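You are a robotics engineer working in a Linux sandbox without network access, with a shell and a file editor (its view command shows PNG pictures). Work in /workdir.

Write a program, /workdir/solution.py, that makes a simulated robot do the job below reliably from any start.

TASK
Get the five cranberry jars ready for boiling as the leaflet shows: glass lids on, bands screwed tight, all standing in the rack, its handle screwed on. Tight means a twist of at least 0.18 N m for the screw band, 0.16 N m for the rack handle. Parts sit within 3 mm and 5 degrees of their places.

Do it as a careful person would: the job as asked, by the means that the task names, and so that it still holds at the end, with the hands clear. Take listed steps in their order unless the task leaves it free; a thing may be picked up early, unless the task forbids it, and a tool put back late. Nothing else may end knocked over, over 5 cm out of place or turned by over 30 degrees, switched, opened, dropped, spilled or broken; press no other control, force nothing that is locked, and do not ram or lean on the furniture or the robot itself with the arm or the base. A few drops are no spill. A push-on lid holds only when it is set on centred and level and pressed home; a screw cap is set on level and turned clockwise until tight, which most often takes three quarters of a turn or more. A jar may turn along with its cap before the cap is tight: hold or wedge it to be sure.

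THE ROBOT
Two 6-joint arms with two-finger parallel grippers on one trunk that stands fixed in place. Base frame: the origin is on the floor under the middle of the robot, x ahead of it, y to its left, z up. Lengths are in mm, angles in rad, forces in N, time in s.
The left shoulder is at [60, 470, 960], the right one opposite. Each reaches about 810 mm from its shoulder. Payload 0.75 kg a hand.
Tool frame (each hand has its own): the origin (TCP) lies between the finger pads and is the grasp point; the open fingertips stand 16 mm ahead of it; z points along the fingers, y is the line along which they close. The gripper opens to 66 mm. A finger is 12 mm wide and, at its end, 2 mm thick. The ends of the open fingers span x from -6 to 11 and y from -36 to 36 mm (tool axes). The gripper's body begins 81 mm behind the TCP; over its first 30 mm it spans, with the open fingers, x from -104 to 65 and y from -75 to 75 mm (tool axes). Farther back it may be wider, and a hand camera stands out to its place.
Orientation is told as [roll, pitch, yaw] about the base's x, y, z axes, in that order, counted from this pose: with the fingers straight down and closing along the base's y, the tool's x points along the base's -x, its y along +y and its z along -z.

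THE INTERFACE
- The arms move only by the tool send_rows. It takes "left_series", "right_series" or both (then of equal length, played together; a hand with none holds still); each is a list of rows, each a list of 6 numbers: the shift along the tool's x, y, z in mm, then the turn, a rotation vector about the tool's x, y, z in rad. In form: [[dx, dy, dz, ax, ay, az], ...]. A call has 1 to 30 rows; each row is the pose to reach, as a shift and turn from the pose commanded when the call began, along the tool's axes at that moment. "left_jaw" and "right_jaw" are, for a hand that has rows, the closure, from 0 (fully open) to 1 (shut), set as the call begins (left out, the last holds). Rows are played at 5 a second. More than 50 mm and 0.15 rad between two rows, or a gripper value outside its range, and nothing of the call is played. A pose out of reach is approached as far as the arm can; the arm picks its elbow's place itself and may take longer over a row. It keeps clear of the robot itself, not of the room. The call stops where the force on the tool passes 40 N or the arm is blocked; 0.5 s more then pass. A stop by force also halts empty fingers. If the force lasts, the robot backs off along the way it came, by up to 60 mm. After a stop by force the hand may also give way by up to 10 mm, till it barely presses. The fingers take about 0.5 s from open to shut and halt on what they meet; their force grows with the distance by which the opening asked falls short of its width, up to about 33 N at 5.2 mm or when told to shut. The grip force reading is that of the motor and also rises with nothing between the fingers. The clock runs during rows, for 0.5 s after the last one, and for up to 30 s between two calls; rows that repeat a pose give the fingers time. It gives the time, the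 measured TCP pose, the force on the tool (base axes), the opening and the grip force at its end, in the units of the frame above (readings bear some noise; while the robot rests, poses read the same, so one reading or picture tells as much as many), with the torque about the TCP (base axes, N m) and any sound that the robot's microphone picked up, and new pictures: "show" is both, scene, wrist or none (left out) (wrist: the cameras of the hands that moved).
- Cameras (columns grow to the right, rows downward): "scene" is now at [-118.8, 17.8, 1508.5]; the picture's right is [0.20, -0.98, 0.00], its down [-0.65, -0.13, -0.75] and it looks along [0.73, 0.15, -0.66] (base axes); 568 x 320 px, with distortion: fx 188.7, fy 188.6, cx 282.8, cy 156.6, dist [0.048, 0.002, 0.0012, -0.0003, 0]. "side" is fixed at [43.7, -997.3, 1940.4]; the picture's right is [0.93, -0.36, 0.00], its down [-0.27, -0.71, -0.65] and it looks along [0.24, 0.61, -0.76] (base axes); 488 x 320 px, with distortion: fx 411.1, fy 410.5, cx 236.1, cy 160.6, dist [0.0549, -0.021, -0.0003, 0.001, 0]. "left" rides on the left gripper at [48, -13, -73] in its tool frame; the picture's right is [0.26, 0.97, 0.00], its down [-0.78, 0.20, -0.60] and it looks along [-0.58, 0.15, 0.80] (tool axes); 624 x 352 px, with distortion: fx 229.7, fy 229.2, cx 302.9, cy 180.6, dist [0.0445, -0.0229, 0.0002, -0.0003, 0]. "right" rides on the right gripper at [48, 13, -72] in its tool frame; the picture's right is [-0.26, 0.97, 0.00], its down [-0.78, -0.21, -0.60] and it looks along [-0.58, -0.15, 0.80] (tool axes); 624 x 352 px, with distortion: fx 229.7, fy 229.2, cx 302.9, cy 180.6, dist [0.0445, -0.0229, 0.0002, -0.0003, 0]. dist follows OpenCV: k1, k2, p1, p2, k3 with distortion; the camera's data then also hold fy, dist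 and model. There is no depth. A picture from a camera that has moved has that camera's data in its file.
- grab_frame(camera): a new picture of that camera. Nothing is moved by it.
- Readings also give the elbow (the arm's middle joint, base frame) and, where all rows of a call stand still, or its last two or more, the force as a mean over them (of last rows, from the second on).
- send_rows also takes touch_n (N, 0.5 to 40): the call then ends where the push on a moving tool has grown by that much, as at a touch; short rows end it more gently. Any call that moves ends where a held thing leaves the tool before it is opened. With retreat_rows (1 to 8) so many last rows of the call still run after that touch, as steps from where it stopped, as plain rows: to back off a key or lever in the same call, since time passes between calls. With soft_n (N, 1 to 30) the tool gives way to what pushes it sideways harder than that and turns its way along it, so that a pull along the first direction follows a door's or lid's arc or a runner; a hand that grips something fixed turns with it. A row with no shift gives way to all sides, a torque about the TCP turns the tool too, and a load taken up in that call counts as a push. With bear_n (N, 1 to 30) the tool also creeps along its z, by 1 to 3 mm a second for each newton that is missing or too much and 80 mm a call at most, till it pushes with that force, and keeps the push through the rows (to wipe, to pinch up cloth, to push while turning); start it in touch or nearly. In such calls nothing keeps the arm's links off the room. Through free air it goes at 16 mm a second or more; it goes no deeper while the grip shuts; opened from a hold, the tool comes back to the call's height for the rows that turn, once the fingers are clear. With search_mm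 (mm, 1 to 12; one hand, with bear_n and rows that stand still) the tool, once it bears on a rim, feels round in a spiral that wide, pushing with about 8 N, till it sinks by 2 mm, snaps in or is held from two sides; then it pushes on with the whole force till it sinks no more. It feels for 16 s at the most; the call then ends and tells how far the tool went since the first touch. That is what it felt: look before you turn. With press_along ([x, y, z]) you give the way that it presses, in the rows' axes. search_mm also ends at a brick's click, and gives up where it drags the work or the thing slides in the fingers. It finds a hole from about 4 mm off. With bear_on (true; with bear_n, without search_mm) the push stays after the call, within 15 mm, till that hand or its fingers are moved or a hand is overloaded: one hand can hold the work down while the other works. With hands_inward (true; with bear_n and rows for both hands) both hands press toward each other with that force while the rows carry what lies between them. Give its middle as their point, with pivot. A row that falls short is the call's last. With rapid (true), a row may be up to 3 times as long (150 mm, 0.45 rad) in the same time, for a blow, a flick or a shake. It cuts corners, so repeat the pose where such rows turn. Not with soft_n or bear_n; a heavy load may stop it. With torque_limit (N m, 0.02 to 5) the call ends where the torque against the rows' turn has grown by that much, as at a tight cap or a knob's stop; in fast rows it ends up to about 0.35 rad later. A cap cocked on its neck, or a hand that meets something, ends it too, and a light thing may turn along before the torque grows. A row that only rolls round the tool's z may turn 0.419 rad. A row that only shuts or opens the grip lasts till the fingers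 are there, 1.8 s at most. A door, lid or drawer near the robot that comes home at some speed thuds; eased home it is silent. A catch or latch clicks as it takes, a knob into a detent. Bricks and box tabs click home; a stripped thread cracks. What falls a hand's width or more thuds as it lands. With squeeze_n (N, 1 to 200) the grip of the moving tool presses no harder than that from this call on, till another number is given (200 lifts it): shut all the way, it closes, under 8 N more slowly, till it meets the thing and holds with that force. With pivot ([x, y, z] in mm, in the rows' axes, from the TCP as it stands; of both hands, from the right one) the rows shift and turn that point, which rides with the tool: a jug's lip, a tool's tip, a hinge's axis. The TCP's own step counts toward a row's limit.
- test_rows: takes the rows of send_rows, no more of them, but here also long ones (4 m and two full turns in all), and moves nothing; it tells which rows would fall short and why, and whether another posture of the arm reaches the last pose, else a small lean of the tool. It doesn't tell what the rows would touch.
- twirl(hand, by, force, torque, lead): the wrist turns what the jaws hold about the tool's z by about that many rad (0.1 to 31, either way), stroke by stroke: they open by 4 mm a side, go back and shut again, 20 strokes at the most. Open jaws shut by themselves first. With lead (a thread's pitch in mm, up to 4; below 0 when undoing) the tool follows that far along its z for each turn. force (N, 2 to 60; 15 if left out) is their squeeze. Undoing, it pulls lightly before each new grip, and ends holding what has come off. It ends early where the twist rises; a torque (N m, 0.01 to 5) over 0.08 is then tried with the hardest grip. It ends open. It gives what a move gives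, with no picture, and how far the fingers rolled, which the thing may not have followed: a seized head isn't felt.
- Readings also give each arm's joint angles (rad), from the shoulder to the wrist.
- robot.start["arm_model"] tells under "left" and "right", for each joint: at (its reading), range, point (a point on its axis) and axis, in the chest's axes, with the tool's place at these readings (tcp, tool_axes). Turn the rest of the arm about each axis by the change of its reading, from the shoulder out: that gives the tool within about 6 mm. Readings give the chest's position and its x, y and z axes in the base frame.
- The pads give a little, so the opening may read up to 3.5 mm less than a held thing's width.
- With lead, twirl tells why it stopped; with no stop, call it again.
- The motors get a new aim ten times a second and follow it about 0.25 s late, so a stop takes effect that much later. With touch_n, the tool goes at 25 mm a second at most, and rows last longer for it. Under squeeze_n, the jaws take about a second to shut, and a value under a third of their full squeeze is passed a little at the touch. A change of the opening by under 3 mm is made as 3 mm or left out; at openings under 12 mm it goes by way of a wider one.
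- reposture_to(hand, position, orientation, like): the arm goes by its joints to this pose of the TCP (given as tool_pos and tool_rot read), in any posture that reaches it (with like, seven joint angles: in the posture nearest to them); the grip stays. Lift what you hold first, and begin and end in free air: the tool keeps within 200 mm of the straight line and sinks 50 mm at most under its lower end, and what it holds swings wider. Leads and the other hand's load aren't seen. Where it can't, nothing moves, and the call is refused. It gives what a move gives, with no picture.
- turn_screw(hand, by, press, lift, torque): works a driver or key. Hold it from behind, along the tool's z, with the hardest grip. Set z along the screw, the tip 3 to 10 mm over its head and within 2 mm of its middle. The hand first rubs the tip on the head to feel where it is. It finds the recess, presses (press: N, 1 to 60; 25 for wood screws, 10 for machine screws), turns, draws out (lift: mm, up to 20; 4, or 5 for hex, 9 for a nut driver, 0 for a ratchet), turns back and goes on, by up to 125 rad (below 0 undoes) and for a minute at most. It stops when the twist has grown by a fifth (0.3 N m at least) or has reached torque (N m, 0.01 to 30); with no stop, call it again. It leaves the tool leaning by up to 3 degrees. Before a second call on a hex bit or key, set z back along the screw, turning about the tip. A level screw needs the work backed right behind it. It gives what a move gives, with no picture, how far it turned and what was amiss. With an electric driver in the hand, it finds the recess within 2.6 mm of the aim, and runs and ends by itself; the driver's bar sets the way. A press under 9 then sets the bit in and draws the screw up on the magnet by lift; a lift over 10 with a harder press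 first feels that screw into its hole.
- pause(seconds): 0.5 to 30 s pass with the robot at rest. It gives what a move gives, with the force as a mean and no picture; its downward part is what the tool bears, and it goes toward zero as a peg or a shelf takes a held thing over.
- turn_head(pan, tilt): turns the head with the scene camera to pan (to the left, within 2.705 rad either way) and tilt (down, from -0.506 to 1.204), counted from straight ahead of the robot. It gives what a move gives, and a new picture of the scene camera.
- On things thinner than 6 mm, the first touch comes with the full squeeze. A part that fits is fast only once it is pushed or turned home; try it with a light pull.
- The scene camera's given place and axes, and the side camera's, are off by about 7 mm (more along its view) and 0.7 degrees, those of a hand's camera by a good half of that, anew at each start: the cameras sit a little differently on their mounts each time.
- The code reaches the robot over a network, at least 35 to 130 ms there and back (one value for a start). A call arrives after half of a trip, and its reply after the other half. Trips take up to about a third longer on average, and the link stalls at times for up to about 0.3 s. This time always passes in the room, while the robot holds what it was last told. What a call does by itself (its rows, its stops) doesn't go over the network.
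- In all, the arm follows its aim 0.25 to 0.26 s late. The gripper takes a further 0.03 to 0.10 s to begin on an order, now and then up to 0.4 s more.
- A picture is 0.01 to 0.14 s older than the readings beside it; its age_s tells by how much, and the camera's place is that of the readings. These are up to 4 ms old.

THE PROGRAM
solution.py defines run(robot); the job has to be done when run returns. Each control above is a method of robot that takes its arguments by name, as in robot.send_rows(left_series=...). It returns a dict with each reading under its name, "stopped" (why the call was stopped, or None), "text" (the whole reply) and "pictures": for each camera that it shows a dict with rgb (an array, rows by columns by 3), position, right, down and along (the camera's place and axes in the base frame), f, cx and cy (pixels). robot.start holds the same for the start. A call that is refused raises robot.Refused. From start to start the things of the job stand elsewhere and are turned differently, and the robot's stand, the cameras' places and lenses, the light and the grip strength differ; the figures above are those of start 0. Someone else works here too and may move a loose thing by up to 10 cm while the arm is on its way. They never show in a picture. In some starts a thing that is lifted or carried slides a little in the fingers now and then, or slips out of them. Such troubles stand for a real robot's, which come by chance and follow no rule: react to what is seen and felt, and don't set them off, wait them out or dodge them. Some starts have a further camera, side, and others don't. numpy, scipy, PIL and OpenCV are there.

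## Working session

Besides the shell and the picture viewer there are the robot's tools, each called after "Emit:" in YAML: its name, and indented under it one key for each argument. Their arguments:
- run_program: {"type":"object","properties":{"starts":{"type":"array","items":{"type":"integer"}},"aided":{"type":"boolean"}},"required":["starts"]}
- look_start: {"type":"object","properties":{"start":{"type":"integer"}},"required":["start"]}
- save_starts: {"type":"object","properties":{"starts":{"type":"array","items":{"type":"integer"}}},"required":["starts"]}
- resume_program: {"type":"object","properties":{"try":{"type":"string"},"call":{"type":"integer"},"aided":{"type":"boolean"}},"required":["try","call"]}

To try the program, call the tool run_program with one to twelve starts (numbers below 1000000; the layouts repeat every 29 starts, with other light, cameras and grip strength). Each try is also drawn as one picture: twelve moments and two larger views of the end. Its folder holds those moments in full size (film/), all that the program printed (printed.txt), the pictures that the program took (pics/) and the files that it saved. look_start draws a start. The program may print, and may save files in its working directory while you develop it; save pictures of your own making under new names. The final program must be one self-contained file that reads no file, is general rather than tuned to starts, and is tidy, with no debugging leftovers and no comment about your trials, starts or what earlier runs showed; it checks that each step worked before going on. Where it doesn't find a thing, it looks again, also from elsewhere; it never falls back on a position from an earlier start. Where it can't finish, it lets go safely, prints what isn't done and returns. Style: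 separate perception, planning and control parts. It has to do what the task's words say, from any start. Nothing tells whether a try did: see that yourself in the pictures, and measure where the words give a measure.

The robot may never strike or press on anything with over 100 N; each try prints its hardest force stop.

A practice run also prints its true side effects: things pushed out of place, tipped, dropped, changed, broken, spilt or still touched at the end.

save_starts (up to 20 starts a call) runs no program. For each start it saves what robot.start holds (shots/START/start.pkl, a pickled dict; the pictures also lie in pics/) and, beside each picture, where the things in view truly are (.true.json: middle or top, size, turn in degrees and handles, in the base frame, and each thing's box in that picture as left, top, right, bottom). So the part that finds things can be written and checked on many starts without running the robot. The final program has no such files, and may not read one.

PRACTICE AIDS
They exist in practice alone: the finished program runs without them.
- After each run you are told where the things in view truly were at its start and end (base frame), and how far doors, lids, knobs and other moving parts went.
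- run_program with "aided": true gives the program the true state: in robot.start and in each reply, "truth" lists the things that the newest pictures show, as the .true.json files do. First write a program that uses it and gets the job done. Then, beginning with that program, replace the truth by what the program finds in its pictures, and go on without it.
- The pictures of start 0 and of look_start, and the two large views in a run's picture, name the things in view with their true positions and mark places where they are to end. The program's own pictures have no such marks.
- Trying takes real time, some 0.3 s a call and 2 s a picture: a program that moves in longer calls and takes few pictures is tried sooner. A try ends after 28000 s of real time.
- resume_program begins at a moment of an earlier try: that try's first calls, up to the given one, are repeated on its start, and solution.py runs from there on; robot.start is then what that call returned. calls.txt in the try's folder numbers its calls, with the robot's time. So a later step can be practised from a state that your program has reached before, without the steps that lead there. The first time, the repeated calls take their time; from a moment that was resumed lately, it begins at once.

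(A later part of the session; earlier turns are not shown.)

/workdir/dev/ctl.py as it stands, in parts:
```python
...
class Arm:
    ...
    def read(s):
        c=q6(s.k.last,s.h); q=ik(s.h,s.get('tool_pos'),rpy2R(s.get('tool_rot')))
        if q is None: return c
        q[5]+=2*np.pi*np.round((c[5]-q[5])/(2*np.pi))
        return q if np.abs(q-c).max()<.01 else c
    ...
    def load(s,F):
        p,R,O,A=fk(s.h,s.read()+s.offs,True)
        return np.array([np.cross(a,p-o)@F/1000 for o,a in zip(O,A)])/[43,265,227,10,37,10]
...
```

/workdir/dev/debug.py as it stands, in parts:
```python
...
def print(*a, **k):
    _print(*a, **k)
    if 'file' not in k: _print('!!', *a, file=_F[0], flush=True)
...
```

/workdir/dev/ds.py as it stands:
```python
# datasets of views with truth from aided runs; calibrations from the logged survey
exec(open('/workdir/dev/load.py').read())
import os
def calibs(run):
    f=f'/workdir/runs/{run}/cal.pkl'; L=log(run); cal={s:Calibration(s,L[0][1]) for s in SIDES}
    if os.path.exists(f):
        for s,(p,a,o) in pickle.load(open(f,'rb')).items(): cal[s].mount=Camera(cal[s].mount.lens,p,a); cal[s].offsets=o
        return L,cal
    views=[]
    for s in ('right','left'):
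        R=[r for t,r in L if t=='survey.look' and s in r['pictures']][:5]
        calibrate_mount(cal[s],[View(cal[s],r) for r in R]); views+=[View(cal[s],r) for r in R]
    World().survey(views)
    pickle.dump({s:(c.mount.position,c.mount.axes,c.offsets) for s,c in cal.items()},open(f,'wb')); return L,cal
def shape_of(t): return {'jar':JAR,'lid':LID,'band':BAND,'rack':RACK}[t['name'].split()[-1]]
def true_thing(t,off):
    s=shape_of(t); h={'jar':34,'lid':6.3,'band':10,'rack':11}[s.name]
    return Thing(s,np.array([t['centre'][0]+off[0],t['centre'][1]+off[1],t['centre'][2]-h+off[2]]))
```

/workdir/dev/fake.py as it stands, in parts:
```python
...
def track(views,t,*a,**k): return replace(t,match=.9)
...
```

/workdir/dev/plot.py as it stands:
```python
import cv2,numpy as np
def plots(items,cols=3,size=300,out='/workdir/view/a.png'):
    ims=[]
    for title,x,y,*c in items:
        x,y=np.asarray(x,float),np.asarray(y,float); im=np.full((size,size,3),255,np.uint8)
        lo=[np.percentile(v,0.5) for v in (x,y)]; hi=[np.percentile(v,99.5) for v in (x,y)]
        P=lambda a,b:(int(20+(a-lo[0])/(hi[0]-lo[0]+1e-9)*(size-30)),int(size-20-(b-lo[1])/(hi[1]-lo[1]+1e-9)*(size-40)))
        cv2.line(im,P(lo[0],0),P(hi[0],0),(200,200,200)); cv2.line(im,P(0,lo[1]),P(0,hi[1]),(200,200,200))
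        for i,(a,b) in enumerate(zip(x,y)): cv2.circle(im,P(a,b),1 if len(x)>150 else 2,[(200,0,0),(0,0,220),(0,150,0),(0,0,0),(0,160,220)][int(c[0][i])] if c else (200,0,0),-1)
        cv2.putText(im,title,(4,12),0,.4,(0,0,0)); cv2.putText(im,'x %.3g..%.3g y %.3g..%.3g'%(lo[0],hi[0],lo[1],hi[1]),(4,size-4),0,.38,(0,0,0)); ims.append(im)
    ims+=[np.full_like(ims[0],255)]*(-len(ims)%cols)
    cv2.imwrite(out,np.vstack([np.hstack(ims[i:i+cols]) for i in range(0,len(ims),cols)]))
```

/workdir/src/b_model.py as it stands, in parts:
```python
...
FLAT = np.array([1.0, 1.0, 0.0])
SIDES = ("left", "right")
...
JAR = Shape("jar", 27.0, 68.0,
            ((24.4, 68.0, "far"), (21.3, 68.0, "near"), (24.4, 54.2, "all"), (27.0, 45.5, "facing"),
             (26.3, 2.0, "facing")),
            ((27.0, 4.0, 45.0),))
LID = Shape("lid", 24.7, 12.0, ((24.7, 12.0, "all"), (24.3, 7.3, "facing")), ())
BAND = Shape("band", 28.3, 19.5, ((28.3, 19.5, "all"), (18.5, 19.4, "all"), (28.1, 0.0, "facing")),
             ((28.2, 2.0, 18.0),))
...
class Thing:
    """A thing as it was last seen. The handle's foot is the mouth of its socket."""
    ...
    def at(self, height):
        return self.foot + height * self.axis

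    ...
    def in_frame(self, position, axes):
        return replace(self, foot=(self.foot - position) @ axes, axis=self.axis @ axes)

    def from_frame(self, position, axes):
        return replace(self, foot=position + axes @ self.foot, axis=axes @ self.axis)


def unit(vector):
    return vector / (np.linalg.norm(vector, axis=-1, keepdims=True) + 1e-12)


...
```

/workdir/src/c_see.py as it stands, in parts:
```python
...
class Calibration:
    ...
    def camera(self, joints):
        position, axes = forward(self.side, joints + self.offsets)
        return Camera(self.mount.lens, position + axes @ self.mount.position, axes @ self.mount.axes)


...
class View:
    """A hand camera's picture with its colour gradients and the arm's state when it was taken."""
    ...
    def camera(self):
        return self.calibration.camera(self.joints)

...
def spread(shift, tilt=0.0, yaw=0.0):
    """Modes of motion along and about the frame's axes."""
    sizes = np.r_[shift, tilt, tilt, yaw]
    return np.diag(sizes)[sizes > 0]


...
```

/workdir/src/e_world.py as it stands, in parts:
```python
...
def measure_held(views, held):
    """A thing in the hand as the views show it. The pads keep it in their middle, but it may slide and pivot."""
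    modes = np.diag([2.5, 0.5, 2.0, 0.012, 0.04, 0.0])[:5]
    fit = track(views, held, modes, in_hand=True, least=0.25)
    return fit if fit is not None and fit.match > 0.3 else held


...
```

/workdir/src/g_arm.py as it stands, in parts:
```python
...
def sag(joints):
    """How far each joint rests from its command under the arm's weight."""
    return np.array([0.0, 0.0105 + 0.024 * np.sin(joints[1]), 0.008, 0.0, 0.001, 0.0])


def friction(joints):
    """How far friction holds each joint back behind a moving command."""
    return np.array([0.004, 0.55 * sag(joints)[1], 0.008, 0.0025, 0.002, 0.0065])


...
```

View /workdir/view/a.png

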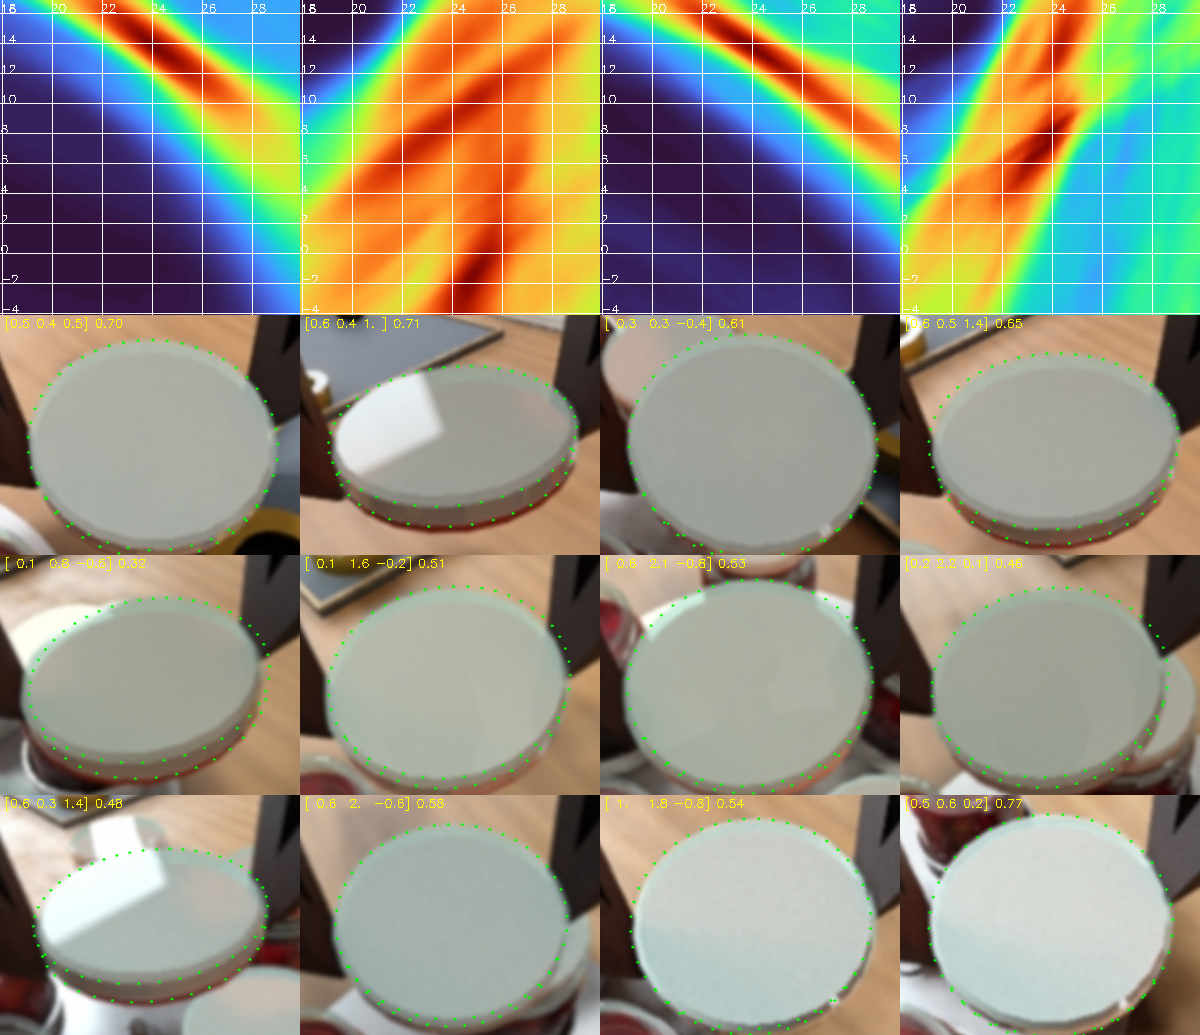

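```bash
cd /workdir && cat > dev/t36.py <<'E'
exec(open('/workdir/dev/ds.py').read())
D=pickle.load(open('/workdir/dev/t33.pkl','rb')); SH={s.name:s for s in (JAR,LID,BAND)}; cur=None; items=[]
for run,i,tag,side,name,foot,held,blocks in D:
    if name!='lid': continue
    if run!=cur: L,cal=calibs(run); cur=run
    items.append((View(cal[side],L[i][1]),foot,held,[Thing(SH[n],f) for n,f in blocks]))
V=[((24.7,12,'all'),(24.3,7.3,'facing')),((24.5,12.8,'all'),(24.3,7.3,'facing')),((24.5,12.8,'all'),),((24.5,12.8,'far'),(24.3,9,'facing')),
   ((24.5,12.8,'all'),(24.3,7.3,'facing'),(23,9,'all')),((24.5,12.8,'all'),(24.3,8.5,'facing')),((24.5,12.8,'far'),(23.3,11,'near'),(24.3,7.3,'facing')),((24.3,12.5,'all'),(24.2,7.5,'facing'))]
for rings in V:
    S=LID._replace(rings=rings); R={}
    for view,foot,held,B in items:
        t=Thing(S,foot)
        fit=measure_held([view],t.in_frame(*view.tool)).from_frame(*view.tool) if held else track([view],t,spread([2,2,1.5]),(2,),B)
        e=fit.at(3)-t.at(3); tw=unit((foot-view.camera.position)*FLAT)
        R.setdefault('held' if held else 'rack' if foot[2]>800 else 'tray',[]).append([e@tw,e[2],fit.match])
    print(rings); print('   ',*['%s %s sd %s'%(k,np.mean(v,0),np.std(v,0)[:2]) for k,v in sorted(R.items())])
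E
python3 dev/t36.py
```

```text
((24.7, 12, 'all'), (24.3, 7.3, 'facing'))
    held [ 1.46 -0.18  0.54] sd [0.98 0.99] rack [1.11 0.02 0.64] sd [0.96 0.75] tray [0.39 0.36 0.85] sd [1.06 0.28]
((24.5, 12.8, 'all'), (24.3, 7.3, 'facing'))
    held [ 1.14 -0.58  0.6 ] sd [0.95 1.03] rack [ 0.86 -0.14  0.58] sd [0.87 0.68] tray [0.28 0.08 0.79] sd [1.02 0.36]
((24.5, 12.8, 'all'),)
    held [ 0.91 -0.33  0.61] sd [0.94 0.92] rack [0.5  0.06 0.68] sd [0.85 0.6 ] tray [-0.09  0.33  0.84] sd [1.08 0.4 ]
((24.5, 12.8, 'far'), (24.3, 9, 'facing'))
    held [ 0.98 -0.5   0.59] sd [1.24 0.85] rack [0.22 0.18 0.68] sd [0.88 0.54] tray [-0.45  0.45  0.92] sd [1.02 0.35]
((24.5, 12.8, 'all'), (24.3, 7.3, 'facing'), (23, 9, 'all'))
    held [1.04 0.41 0.42] sd [1.63 1.54] rack [ 1.05 -0.14  0.4 ] sd [1.02 0.55] tray [0.35 0.09 0.53] sd [1.04 0.34]
((24.5, 12.8, 'all'), (24.3, 8.5, 'facing'))
    held [ 1.09 -0.4   0.54] sd [0.83 0.91] rack [ 0.71 -0.02  0.64] sd [0.94 0.71] tray [-0.2   0.37  0.84] sd [1.   0.28]
((24.5, 12.8, 'far'), (23.3, 11, 'near'), (24.3, 7.3, 'facing'))
    held [ 0.54 -0.14  0.53] sd [0.76 0.73] rack [0.82 0.02 0.55] sd [1.09 0.72] tray [ 0.57 -0.22  0.69] sd [0.98 0.4 ]
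((24.3, 12.5, 'all'), (24.2, 7.5, 'facing'))
    held [ 0.95 -0.04  0.58] sd [1.21 1.17] rack [0.74 0.41 0.61] sd [0.88 0.76] tray [-0.25  1.07  0.81] sd [0.99 0.45]
```

```bash
cd /workdir && python3 - <<'E'
exec(open('/workdir/dev/load.py').read())
from plot import plots
D=pickle.load(open('/workdir/dev/cmds.pkl','rb')); items=[]
for run in ('017_start1','017_start2','017_start3','017_start22'):
  for side in SIDES:
    S=[s for s in D if s['run']==run and s['side']==side and s['i']<230 and s['tag'].endswith(('look','park','take.move','let_go','insert','take.sink')) and s['F'][2]<3.5]
    line=f'{run[4:]:8} {side:5} {len(S):3}'
    for j in range(6):
        rows=[];y=[]
        for s in S:
            c=np.r_[s['c0'][j],s['cs'][:,j]]; k=len(c)-1
            while k>0 and abs(c[-1]-c[k])<2.5*friction(s['q'])[j]: k-=1
            if abs(c[-1]-c[k])<2.5*friction(s['q'])[j] or abs(s['q'][j]-s['q0'][j])<.004: continue
            rows.append([1,-np.sign(c[-1]-c[k])*friction(s['q'])[j]]); y.append((s['q']-s['c']-sag(s['q']))[j])
        rows,y=np.array(rows),np.array(y); x=np.linalg.lstsq(rows,y,rcond=None)[0]
        line+=' | J%d %5.1f x%.2f r%.1f'%(j+1,x[0]*1000,x[1],(y-rows@x).std()*1000)
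    print(line)
E
```

```text
start1   left   37 | J1  -0.4 x0.30 r3.3 | J2 -11.0 x1.16 r5.3 | J3   1.9 x0.92 r8.7 | J4  -0.4 x0.02 r4.3 | J5   0.8 x1.14 r5.2 | J6  -1.2 x0.79 r4.0
start1   right  39 | J1   0.2 x0.65 r2.6 | J2 -12.5 x1.13 r8.0 | J3   3.0 x0.74 r11.3 | J4  -1.9 x-0.01 r4.3 | J5   0.2 x0.39 r6.0 | J6   1.7 x0.56 r4.0
start2   left   51 | J1  -1.8 x0.26 r3.2 | J2 -17.9 x1.06 r7.4 | J3  10.3 x1.11 r10.6 | J4   0.3 x0.53 r4.7 | J5  -2.0 x1.43 r6.4 | J6   0.1 x0.79 r5.7
start2   right  55 | J1  -0.3 x0.59 r3.0 | J2 -13.0 x1.00 r7.1 | J3   5.2 x0.81 r7.6 | J4  -0.3 x0.26 r5.4 | J5   0.2 x0.24 r5.9 | J6   4.6 x0.60 r6.2
start3   left   42 | J1  -0.8 x0.44 r3.0 | J2 -11.7 x1.04 r7.0 | J3   1.9 x0.86 r7.4 | J4  -1.0 x0.97 r2.7 | J5   2.1 x0.55 r5.4 | J6   2.2 x0.31 r3.8
start3   right  49 | J1  -0.0 x0.45 r1.8 | J2 -10.1 x1.05 r6.3 | J3   0.2 x0.58 r5.1 | J4  -1.1 x0.44 r4.8 | J5   1.2 x-0.19 r4.0 | J6   3.8 x0.80 r4.5
start22  left   51 | J1  -0.2 x0.41 r3.0 | J2 -11.8 x1.15 r8.5 | J3   7.3 x0.89 r12.8 | J4  -1.6 x0.56 r3.2 | J5  -0.6 x0.31 r6.8 | J6   0.1 x0.83 r3.7
start22  right  57 | J1   0.5 x0.58 r3.6 | J2  -7.3 x1.03 r7.3 | J3  -0.9 x0.72 r10.5 | J4  -0.5 x0.53 r3.0 | J5   0.8 x-0.00 r5.8 | J6   3.3 x0.74 r3.0
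```

```bash
cd /workdir; wc -l src/*.py; cat dev/build.sh
```

```text
   15 src/a_head.py
  153 src/b_model.py
  294 src/c_see.py
  194 src/d_find.py
   92 src/e_world.py
  218 src/f_plan.py
  175 src/g_arm.py
  423 src/h_job.py
 1564 total
#!/bin/sh
# dev/build.sh        -> final solution.py ;  dev/build.sh d [extra.py] -> with practice logging
cd /workdir
if [ "$1" = d ]; then cat src/*.py dev/debug.py $2 > solution.py; else cat src/*.py > solution.py; fi
python3 -c "import ast;ast.parse(open('solution.py').read())" && wc -l solution.py
```

```bash
cd /workdir; cat src/a_head.py src/b_model.py src/c_see.py
```

```text
"""Get five cranberry jars ready for boiling.

In the leaflet's order: the rack is drawn within reach, the jars go into its wells, then come the
glass lids, the screw bands and the handle. The file has four parts: the model of robot and
things, perception, planning and control. Lengths are in mm, angles in rad, in the base frame.
"""
from collections import namedtuple
from dataclasses import dataclass, field, replace

import cv2
import numpy as np
from scipy import ndimage
from scipy.optimize import least_squares
from scipy.spatial.transform import Rotation

# ======================================================================================
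# Model: the robot and the things
# ======================================================================================

X, Y, UP = np.eye(3)
FLAT = np.array([1.0, 1.0, 0.0])
SIDES = ("left", "right")
OUTWARD = {"left": 1.0, "right": -1.0}  # sign of y on each arm's side
SHOULDER = {side: np.array([60.0, 470.0 * OUTWARD[side], 960.0]) for side in SIDES}
UPPER_ARM = np.array([60.0, 0.0, 300.0])
FOREARM, HAND = 300.0, 200.0
FINGERTIP = np.array([3.8, 0.0, 15.2])  # midway between the fingertips, in the tool frame

TABLE, TRAY = 745.0, 751.0  # heights of the table top and of the trays' floors
WORKSPACE = (np.array([175.0, -560.0]), np.array([680.0, 640.0]))

# A round thing: its size, the circles that show as edges (radius, height over the foot, which
# part of the circle shows) and the walls that show as silhouettes (radius, from, to).
Shape = namedtuple("Shape", "name radius height rings walls")
JAR = Shape("jar", 27.0, 68.0,
            ((24.4, 68.0, "far"), (21.3, 68.0, "near"), (24.4, 54.2, "all"), (27.0, 45.5, "facing"),
             (26.3, 2.0, "facing")),
            ((27.0, 4.0, 45.0),))
LID = Shape("lid", 24.7, 12.0, ((24.7, 12.0, "all"), (24.3, 7.3, "facing")), ())
BAND = Shape("band", 28.3, 19.5, ((28.3, 19.5, "all"), (18.5, 19.4, "all"), (28.1, 0.0, "facing")),
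             ((28.2, 2.0, 18.0),))
WELL = Shape("well", 30.3, 21.0, ((30.3, 20.7, "all"), (28.0, 4.5, "far"), (30.0, 3.5, "facing")), ())
RACK = Shape("rack", 104.0, 21.0, ((104.0, 3.5, "all"), (11.0, 3.5, "facing")), ())
HANDLE = Shape("handle", 16.7, 124.0,
               ((9.0, 0.0, "bottom"), (9.0, 20.0, "top"), (16.5, 100.5, "bottom"), (16.0, 123.0, "top")),
               ((9.0, 1.0, 19.0), (4.0, 24.0, 96.0), (16.7, 103.0, 120.0)))
KNOB = 112.0  # from the mouth of the handle's socket to the middle of its knob
WELL_CIRCLE = 71.5  # distance of the wells from the rack's stud

# What is uppermost in a well at each stage of the work, and its foot's height over the rack's.
EMPTY, FILLED, COVERED, BANDED, TIGHT = range(5)
STAGES = ((WELL, 0.0), (JAR, 4.0), (LID, 66.0), (BAND, 66.0), (BAND, 61.0))


@dataclass(eq=False)
class Thing:
    """A thing as it was last seen. The handle's foot is the mouth of its socket."""
    shape: Shape
    foot: np.ndarray
    axis: np.ndarray = field(default_factory=UP.copy)
    yaw: float = 0.0
    stages: tuple = (EMPTY,) * 5  # of the rack's wells
    match: float = 0.0  # the share of its outline that the pictures confirmed

    def at(self, height):
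        return self.foot + height * self.axis

    def part(self, well, stage=None):
        """Of the rack: the uppermost part in a well, now or at a given stage."""
        shape, height = STAGES[self.stages[well] if stage is None else stage]
        out = heading(self.yaw + 0.4 * np.pi * well)
        return Thing(shape, self.at(height) + WELL_CIRCLE * (out - self.axis * (out @ self.axis)), self.axis)

    def jars(self, but=None):
        """Of the rack: the jars that stand in it."""
        return [self.part(well, FILLED) for well in range(5) if self.stages[well] != EMPTY and well != but]

    def in_frame(self, position, axes):
        return replace(self, foot=(self.foot - position) @ axes, axis=self.axis @ axes)

    def from_frame(self, position, axes):
        return replace(self, foot=position + axes @ self.foot, axis=axes @ self.axis)


def unit(vector):
    return vector / (np.linalg.norm(vector, axis=-1, keepdims=True) + 1e-12)


def turn(rotation_vector):
    return Rotation.from_rotvec(rotation_vector).as_matrix()


def turn_of(matrix):
    return Rotation.from_matrix(matrix).as_rotvec()


def heading(angle):
    return np.array([np.cos(angle), np.sin(angle), 0.0])


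def bearing(vector):
    return float(np.arctan2(vector[1], vector[0]))


def gap(a, b):
    """Distance between two points, seen from above."""
    return float(np.hypot(a[0] - b[0], a[1] - b[1]))


def wrap(angle, period=2 * np.pi):
    return (angle + period / 2) % period - period / 2


def fingers_down(yaw, lean=0.0, toward=0.0):
    """Tool axes for fingers that point down, leaning by `lean` to the compass angle `toward`."""
    return turn(-lean * heading(toward + np.pi / 2)) @ turn(yaw * UP) @ np.diag([-1.0, 1.0, -1.0])


def chain(side, joints):
    """TCP, tool axes, and a point on each joint's axis with its direction."""
    spin = -OUTWARD[side]
    local = np.array([spin * UP, Y, Y, spin * UP, Y, spin * UP])
    frames = [np.eye(3)]
    for step in turn(local * np.asarray(joints)[:, None]):
        frames.append(frames[-1] @ step)
    elbow = SHOULDER[side] + frames[2] @ UPPER_ARM
    wrist = elbow + FOREARM * frames[3][:, 2]
    points = np.array([SHOULDER[side], SHOULDER[side], elbow, wrist, wrist, wrist])
    axes = np.array([frame @ axis for frame, axis in zip(frames, local)])
    return wrist + HAND * frames[6][:, 2], frames[6], points, axes


def forward(side, joints):
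    return chain(side, joints)[:2]


def jacobian(side, joints, point):
    """How a point that rides with the tool moves with each joint (3 x 6)."""
    _, _, points, axes = chain(side, joints)
    return np.cross(axes, point - points).T


def inverse(side, position, axes):
    """Joint angles for a tool pose; the arm is stretched toward a pose that is out of reach."""
    spin, upper = -OUTWARD[side], np.linalg.norm(UPPER_ARM)
    wrist = position - HAND * axes[:, 2] - SHOULDER[side]
    span = min(np.linalg.norm(wrist), upper + FOREARM - 0.5)
    crank = np.arctan2(UPPER_ARM[0], UPPER_ARM[2])
    lift = (np.arctan2(np.hypot(wrist[0], wrist[1]), wrist[2]) - crank
            - np.arccos((upper ** 2 + span ** 2 - FOREARM ** 2) / (2 * upper * span)))
    elbow = np.pi + crank - np.arccos((upper ** 2 + FOREARM ** 2 - span ** 2) / (2 * upper * FOREARM))
    rest = (turn(bearing(wrist) * UP) @ turn((lift + elbow) * Y)).T @ axes
    return np.array([spin * bearing(wrist), lift, elbow, spin * np.arctan2(rest[1, 2], rest[0, 2]),
                     np.arccos(np.clip(rest[2, 2], -1, 1)), spin * np.arctan2(rest[2, 1], -rest[2, 0])])


def read_pose(reply, side):
    axes = Rotation.from_euler("xyz", reply[side + "_tool_rot"]).as_matrix() @ fingers_down(0.0)
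    return np.array(reply[side + "_tool_pos"], float), axes


def read_joints(reply, side):
    """The motors' angles, taken from the tool's pose where they agree, as that has more digits."""
    coarse = np.delete(np.array(reply[side + "_joint angles"], float), 2)
    fine = coarse + wrap(inverse(side, *read_pose(reply, side)) - coarse)
    return fine if np.abs(fine - coarse).max() < 0.01 else coarse


# ======================================================================================
# Perception: pictures, edges and the fitting of outlines
# ======================================================================================

class Camera:
    """A pinhole camera with lens distortion. The columns of `axes` are right, down and along."""

    def __init__(self, lens, position, axes):
        self.matrix, self.distortion = self.lens = lens
        self.position, self.axes = position, axes

    def project(self, points):
        local = (points - self.position) @ self.axes
        x, y = np.moveaxis(local[..., :2] / np.maximum(local[..., 2:], 1e-3), -1, 0)
        k1, k2, p1, p2, k3 = self.distortion
        r2 = np.minimum(x * x + y * y, 3.2)
        radial = 1 + r2 * (k1 + r2 * (k2 + r2 * k3))
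        bent = np.stack([x * radial + 2 * p1 * x * y + p2 * (r2 + 2 * x * x),
                         y * radial + 2 * p2 * x * y + p1 * (r2 + 2 * y * y)], -1)
        return bent * np.diag(self.matrix)[:2] + self.matrix[:2, 2]

    def rays(self, pixels):
        flat = cv2.undistortPoints(np.reshape(pixels, (-1, 1, 2)).astype(float), *self.lens)
        return np.c_[flat.reshape(-1, 2), np.ones(len(flat))] @ self.axes.T

    def hit(self, rays, height):
        """Where rays meet a level plane."""
        return self.position + rays * ((height - self.position[2]) / np.minimum(rays[..., 2:], -1e-3))


class Calibration:
    """What is known of one arm: its camera's place on the hand and the errors of its joints."""

    def __init__(self, side, start):
        picture = start["pictures"][side]
        position, axes = read_pose(start, side)
        u, _, vt = np.linalg.svd(np.array([picture["right"], picture["down"], picture["along"]]).T)
        matrix = np.array([[picture["f"], 0, picture["cx"]],
                           [0, picture.get("fy", picture["f"]), picture["cy"]], [0, 0, 1.0]])
        lens = matrix, np.array(picture.get("dist", np.zeros(5)), float)
        self.side = side
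        self.mount = Camera(lens, axes.T @ (picture["position"] - position), axes.T @ u @ vt)
        self.offsets = np.zeros(6)

    def camera(self, joints):
        position, axes = forward(self.side, joints + self.offsets)
        return Camera(self.mount.lens, position + axes @ self.mount.position, axes @ self.mount.axes)


def sample(image, pixels):
    """Interpolated values of an image at any array of pixels."""
    flat = np.asarray(pixels, np.float32).reshape(-1, 2)
    padded = np.concatenate([flat, np.zeros((1024 - len(flat) % 1024, 2), np.float32)])
    values = cv2.remap(image, padded.reshape(-1, 1024, 2), None, cv2.INTER_LINEAR)
    return values.reshape(len(padded), -1)[:len(flat)].reshape(*pixels.shape[:-1], values[0, 0].size)


def finger_lines(opening):
    """The straight edges of both fingers that a hand camera sees: tip, inner and outer edge."""
    half = opening / 2
    lines = np.array([[[7.2, half, 15.2], [0.5, half, 15.2]],
                      [[-1.9, half, 12.7], [-23.5, half + 5.7, -50.0]],
                      [[9.12, half + 1.32, 13.2], [17.1, half + 17.0, -25.0]]])
    return lines, lines * [1, -1, 1]


class View:
    """A hand camera's picture with its colour gradients and the arm's state when it was taken."""

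    def __init__(self, calibration, reply):
        side = calibration.side
        self.calibration = calibration
        self.joints, self.opening = read_joints(reply, side), reply[side + "_grip_width"]
        self.colour = cv2.GaussianBlur(reply["pictures"][side]["rgb"].astype(np.float32), (0, 0), 0.8)
        noise = 2 * np.sqrt(cv2.GaussianBlur(self.colour.mean(2), (0, 0), 6) + 4)[..., None]
        self.gx = cv2.Sobel(self.colour, -1, 1, 0, scale=1 / 8) / noise
        self.gy = cv2.Sobel(self.colour, -1, 0, 1, scale=1 / 8) / noise
        xx, yy, xy = ((a * b).sum(2) for a, b in ((self.gx,) * 2, (self.gy,) * 2, (self.gx, self.gy)))
        self.strength = np.sqrt(xx + yy)
        self.grain = {0: np.dstack([xx - yy, 2 * xy]) / (xx + yy + 0.35 ** 2)[..., None]}
        self.free = self.unmasked()

    @property
    def camera(self):
        return self.calibration.camera(self.joints)

    @property
    def tool(self):
        return forward(self.calibration.side, self.joints + self.calibration.offsets)

    def unmasked(self):
        """The pixels that the fingers leave free."""
        free = np.zeros(self.strength.shape, np.uint8)
        free[3:-3, 3:-3] = 1
        for _, inner, outer in finger_lines(self.opening):
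            (a, b), (c, d) = (self.calibration.mount.project(line) for line in (inner, outer))
            b, d = a + 4 * (b - a), c + 6 * (d - c)
            finger = [np.array([c, a, b, [d[0], b[1]], d]).astype(np.int32)]
            cv2.fillPoly(free, finger, 0)
            cv2.polylines(free, finger, True, 0, 7)
        return free

    def shows(self, points, camera=None, blocks=()):
        """Which points are in the picture, and hidden neither by the fingers nor by `blocks`."""
        camera = camera or self.camera
        ahead = unit(points - camera.position) @ camera.axes[:, 2] > 0.5
        seen = ahead & (sample(self.free, camera.project(points))[:, 0] > 0)
        for thing in blocks:
            seen[seen] = ~hidden_by(thing, points[seen], camera.position)
        return seen

    def agreement(self, pixels, normals, blur=0):
        """From -1 to 1: how far the picture has an edge with that normal at each pixel."""
        if blur not in self.grain:
            self.grain[blur] = cv2.GaussianBlur(self.grain[0], (0, 0), blur)
        grain, (nx, ny) = sample(self.grain[blur], pixels), np.moveaxis(normals, -1, 0)
        return grain[..., 0] * (nx * nx - ny * ny) + grain[..., 1] * 2 * nx * ny

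    def nearest_edges(self, pixels, normals, reach):
        """For each pixel the way along its normal to the best edge nearby, and that edge's weight."""
        steps = np.arange(-reach - 0.5, reach + 0.6, 0.5)
        probes = pixels[:, None] + steps[:, None] * normals[:, None]
        gx, gy = sample(self.gx, probes), sample(self.gy, probes)
        nx, ny = normals.T[:, :, None, None]
        across = np.linalg.norm(gx * nx + gy * ny, axis=-1)
        along = np.linalg.norm(gx * ny - gy * nx, axis=-1)[:, 1:-1]
        before, here, after = across[:, :-2], across[:, 1:-1], across[:, 2:]
        peaks = (here >= before) & (here > after) & (here > 1.5 * along)
        weights = peaks * here ** 2 / (here ** 2 + 0.3 ** 2)
        ways = steps[1:-1] + peaks * 0.25 * (before - after) / np.minimum(before - 2 * here + after, -1e-6)
        best = np.arange(len(pixels)), np.argmax(weights * np.sqrt(here) * np.exp(-(ways / reach) ** 2), 1)
        return ways[best], weights[best]

    def edge_rays(self):
        """Rays through the edge pixels, rays one pixel farther along each edge, and weights."""
        angle = 0.5 * np.arctan2(self.grain[0][..., 1], self.grain[0][..., 0])
        slopes = [(500 * np.minimum(self.strength, 30) * part(angle)).astype(np.int16) for part in (np.cos, np.sin)]
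        rows, columns = np.nonzero(cv2.Canny(*slopes, 80, 120, L2gradient=True) * self.free)
        pixels, angle = np.c_[columns, rows].astype(float), angle[rows, columns]
        onward = pixels + np.c_[-np.sin(angle), np.cos(angle)]
        weights = np.linalg.norm(self.grain[0][rows, columns], axis=1)
        return self.camera.rays(pixels), self.camera.rays(onward), weights


def hidden_by(thing, points, eye):
    """Which points an upright thing hides from the eye."""
    sight = eye - points
    low, high = (np.clip((thing.foot[2] + z - points[:, 2]) / sight[:, 2], 0, 1) for z in (0, thing.shape.height))
    closest = ((thing.foot - points) * sight) @ FLAT / (sight ** 2 @ FLAT + 1e-9)
    passing = (points + np.clip(closest, low, high)[:, None] * sight - thing.foot) * FLAT
    return (np.linalg.norm(passing, axis=1) < thing.shape.radius + 1.5) & (high > low)


def unhidden(piece, blocks, eye):
    points, directions = piece
    seen = ~np.any([hidden_by(thing, points, eye) for thing in blocks] + [np.zeros(len(points), bool)], axis=0)
    return points[seen], directions[seen]


def line_points(a, b, spacing):
    count = int(np.linalg.norm(b - a) / spacing) + 2
    return np.linspace(a, b, count), np.tile(unit(b - a), (count, 1))


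def outline(thing, eye, spacing=3.5):
    """Points on the edges that a thing shows to the eye, and the edges' directions there."""
    offset = eye - thing.foot
    aside = offset - thing.axis * (offset @ thing.axis)
    front, distance = unit(aside), np.linalg.norm(aside) + 1e-9
    flank = np.cross(thing.axis, front)
    pieces = []
    for radius, height, part in thing.shape.rings:
        if part in ("top", "bottom"):
            part = "all" if (offset @ thing.axis > height) == (part == "top") else "facing"
        angle = np.linspace(-np.pi, np.pi, int(2 * np.pi * radius / spacing), endpoint=False)[:, None]
        low, high = {"all": (-1, 1), "near": (0, 1), "far": (-1, 0), "facing": (radius / distance, 1)}[part]
        angle = angle[(np.cos(angle[:, 0]) >= low) & (np.cos(angle[:, 0]) <= high)]
        pieces.append((thing.at(height) + radius * (np.cos(angle) * front + np.sin(angle) * flank),
                       np.cos(angle) * flank - np.sin(angle) * front))
    for radius, low, high in thing.shape.walls:
        if distance > 1.3 * radius:
            slant = distance / np.linalg.norm(eye - thing.at(low))
            for angle in np.arccos(radius / distance) * np.array([-1, 1]):
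                out = radius * (np.cos(angle) * front + np.sin(angle) * flank)
                pieces.append(line_points(thing.at(low) + out, thing.at(high) + out, spacing / slant))
    if thing.shape is RACK:
        pieces = [unhidden(piece, thing.jars(), eye) for piece in pieces]
        pieces += [unhidden(outline(thing.part(well), eye, spacing), thing.jars(but=well), eye) for well in range(5)]
    return tuple(np.vstack(part) for part in zip(*pieces))


class Sighting:
    """The edge points that one view should show, and how they move there with a rigid motion."""

    def __init__(self, view, camera, points, directions, share=1.0):
        self.view, self.camera, self.points, self.share = view, camera, points, share
        tangents = unit(camera.project(points + 0.2 * directions) - camera.project(points))
        self.normals = np.c_[tangents[:, 1], -tangents[:, 0]]

    def pixels(self, motion, centre):
        return self.camera.project((self.points - centre) @ turn(motion[3:]).T + centre + motion[:3])

    def linearised(self, motion, centre, modes):
        pixels = self.pixels(motion, centre)
        return pixels, np.stack([self.pixels(motion + 0.01 * mode, centre) - pixels for mode in modes], -1) / 0.01


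def search(sightings, centre, modes, blurs, tries):
    """The best weights of the modes for laying the outline on the edges, by random search."""
    random = np.random.default_rng(0)
    models = [sighting.linearised(np.zeros(6), centre, modes) for sighting in sightings]
    trials = random.normal(size=(tries, len(modes)))
    trials[0] = 0
    for blur in np.repeat(blurs, 2):
        scores = sum(sighting.view.agreement(pixels + np.moveaxis(slopes @ trials.T, -1, 0), sighting.normals, blur).sum(1)
                     for sighting, (pixels, slopes) in zip(sightings, models))
        best = trials[np.argsort(-scores * np.exp(-0.01 * (trials ** 2).sum(1)))[:tries // 20]]
        a, b, c = best[random.integers(len(best), size=(3, tries))]
        trials = a + 0.6 * (b - c) * random.random((tries, 1)) + 0.03 * blur * random.normal(size=a.shape)
        trials[:len(best)] = best
    return trials[0]


def align(sightings, centre, modes, blurs=(), tries=300):
    """The motion (shift, and turn about the centre) that lays outlines on the pictures' edges.

    Each row of `modes` is one standard deviation of that motion. Also gives the share of the
    outline that then lies on an edge.
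    """
    weights = search(sightings, centre, modes, blurs, tries) if len(blurs) else np.zeros(len(modes))
    for reach in (3, 2, 1.5):
        rows = []
        for sighting in sightings:
            pixels, slopes = sighting.linearised(weights @ modes, centre, modes)
            rows.append((np.einsum("pc,pck->pk", sighting.normals, slopes),
                         *sighting.view.nearest_edges(pixels, sighting.normals, reach)))
        slopes, ways, trust = (np.concatenate(part) for part in zip(*rows))
        step = np.zeros(len(modes))
        for scale in (reach, reach / 2, 0.8):
            pull = slopes.T * trust / (1 + ((ways - slopes @ step) / scale) ** 2) ** 2 / 1.5 ** 2
            step = np.linalg.solve(pull @ slopes + np.eye(len(modes)), pull @ ways - weights)
        weights = weights + step
    return weights @ modes, float(np.mean(trust * (np.abs(ways - slopes @ step) < 0.8)))


def spread(shift, tilt=0.0, yaw=0.0):
    """Modes of motion along and about the frame's axes."""
    sizes = np.r_[shift, tilt, tilt, yaw]
    return np.diag(sizes)[sizes > 0]


def sightings_of(views, thing, blocks=(), in_hand=False):
    """What each view should show of a thing. With `in_hand` it is given in the tool frame."""
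    sightings = []
    for view in views:
        camera = view.calibration.mount if in_hand else view.camera
        points, directions = outline(thing, camera.position)
        seen = view.shows(points, camera, blocks)
        if seen.sum() > 5:
            sightings.append(Sighting(view, camera, points[seen], directions[seen], seen.mean()))
    return sightings


def track(views, thing, modes, blurs=(3, 1.5), blocks=(), in_hand=False, least=0.3):
    """The thing as the views show it, starting from where it is expected.

    None if no view shows the share `least` of its outline.
    """
    for stage in (blurs, ()) if len(blurs) else ((),):
        sightings = sightings_of(views, thing, blocks, in_hand)
        if all(sighting.share < least for sighting in sightings):
            return None
        centre = thing.at(thing.shape.height)
        motion, match = align(sightings, centre, modes, stage)
        axis = turn(motion[3:]) @ thing.axis
        foot = centre + motion[:3] - thing.shape.height * axis
        thing = replace(thing, foot=foot, axis=axis, yaw=thing.yaw + motion[5], match=match)
        modes = modes * 0.7
    return thing


def calibrate_mount(calibration, views):
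    """Find the camera's true place on the hand from the fingers' edges."""
    mount, sightings = calibration.mount, []
    for view in views:
        pieces = [line_points(*line, 1.2) for finger in finger_lines(view.opening) for line in finger]
        sightings.append(Sighting(view, mount, *(np.vstack(part) for part in zip(*pieces))))
    modes = spread([4.0, 4.0, 4.0], 0.004, 0.004)
    motion, match = align(sightings, mount.position, modes, (8, 5, 3, 2, 1), tries=2000)
    back = turn(motion[3:]).T
    calibration.mount = Camera(mount.lens, mount.position - back @ motion[:3], back @ mount.axes)
    return match
```

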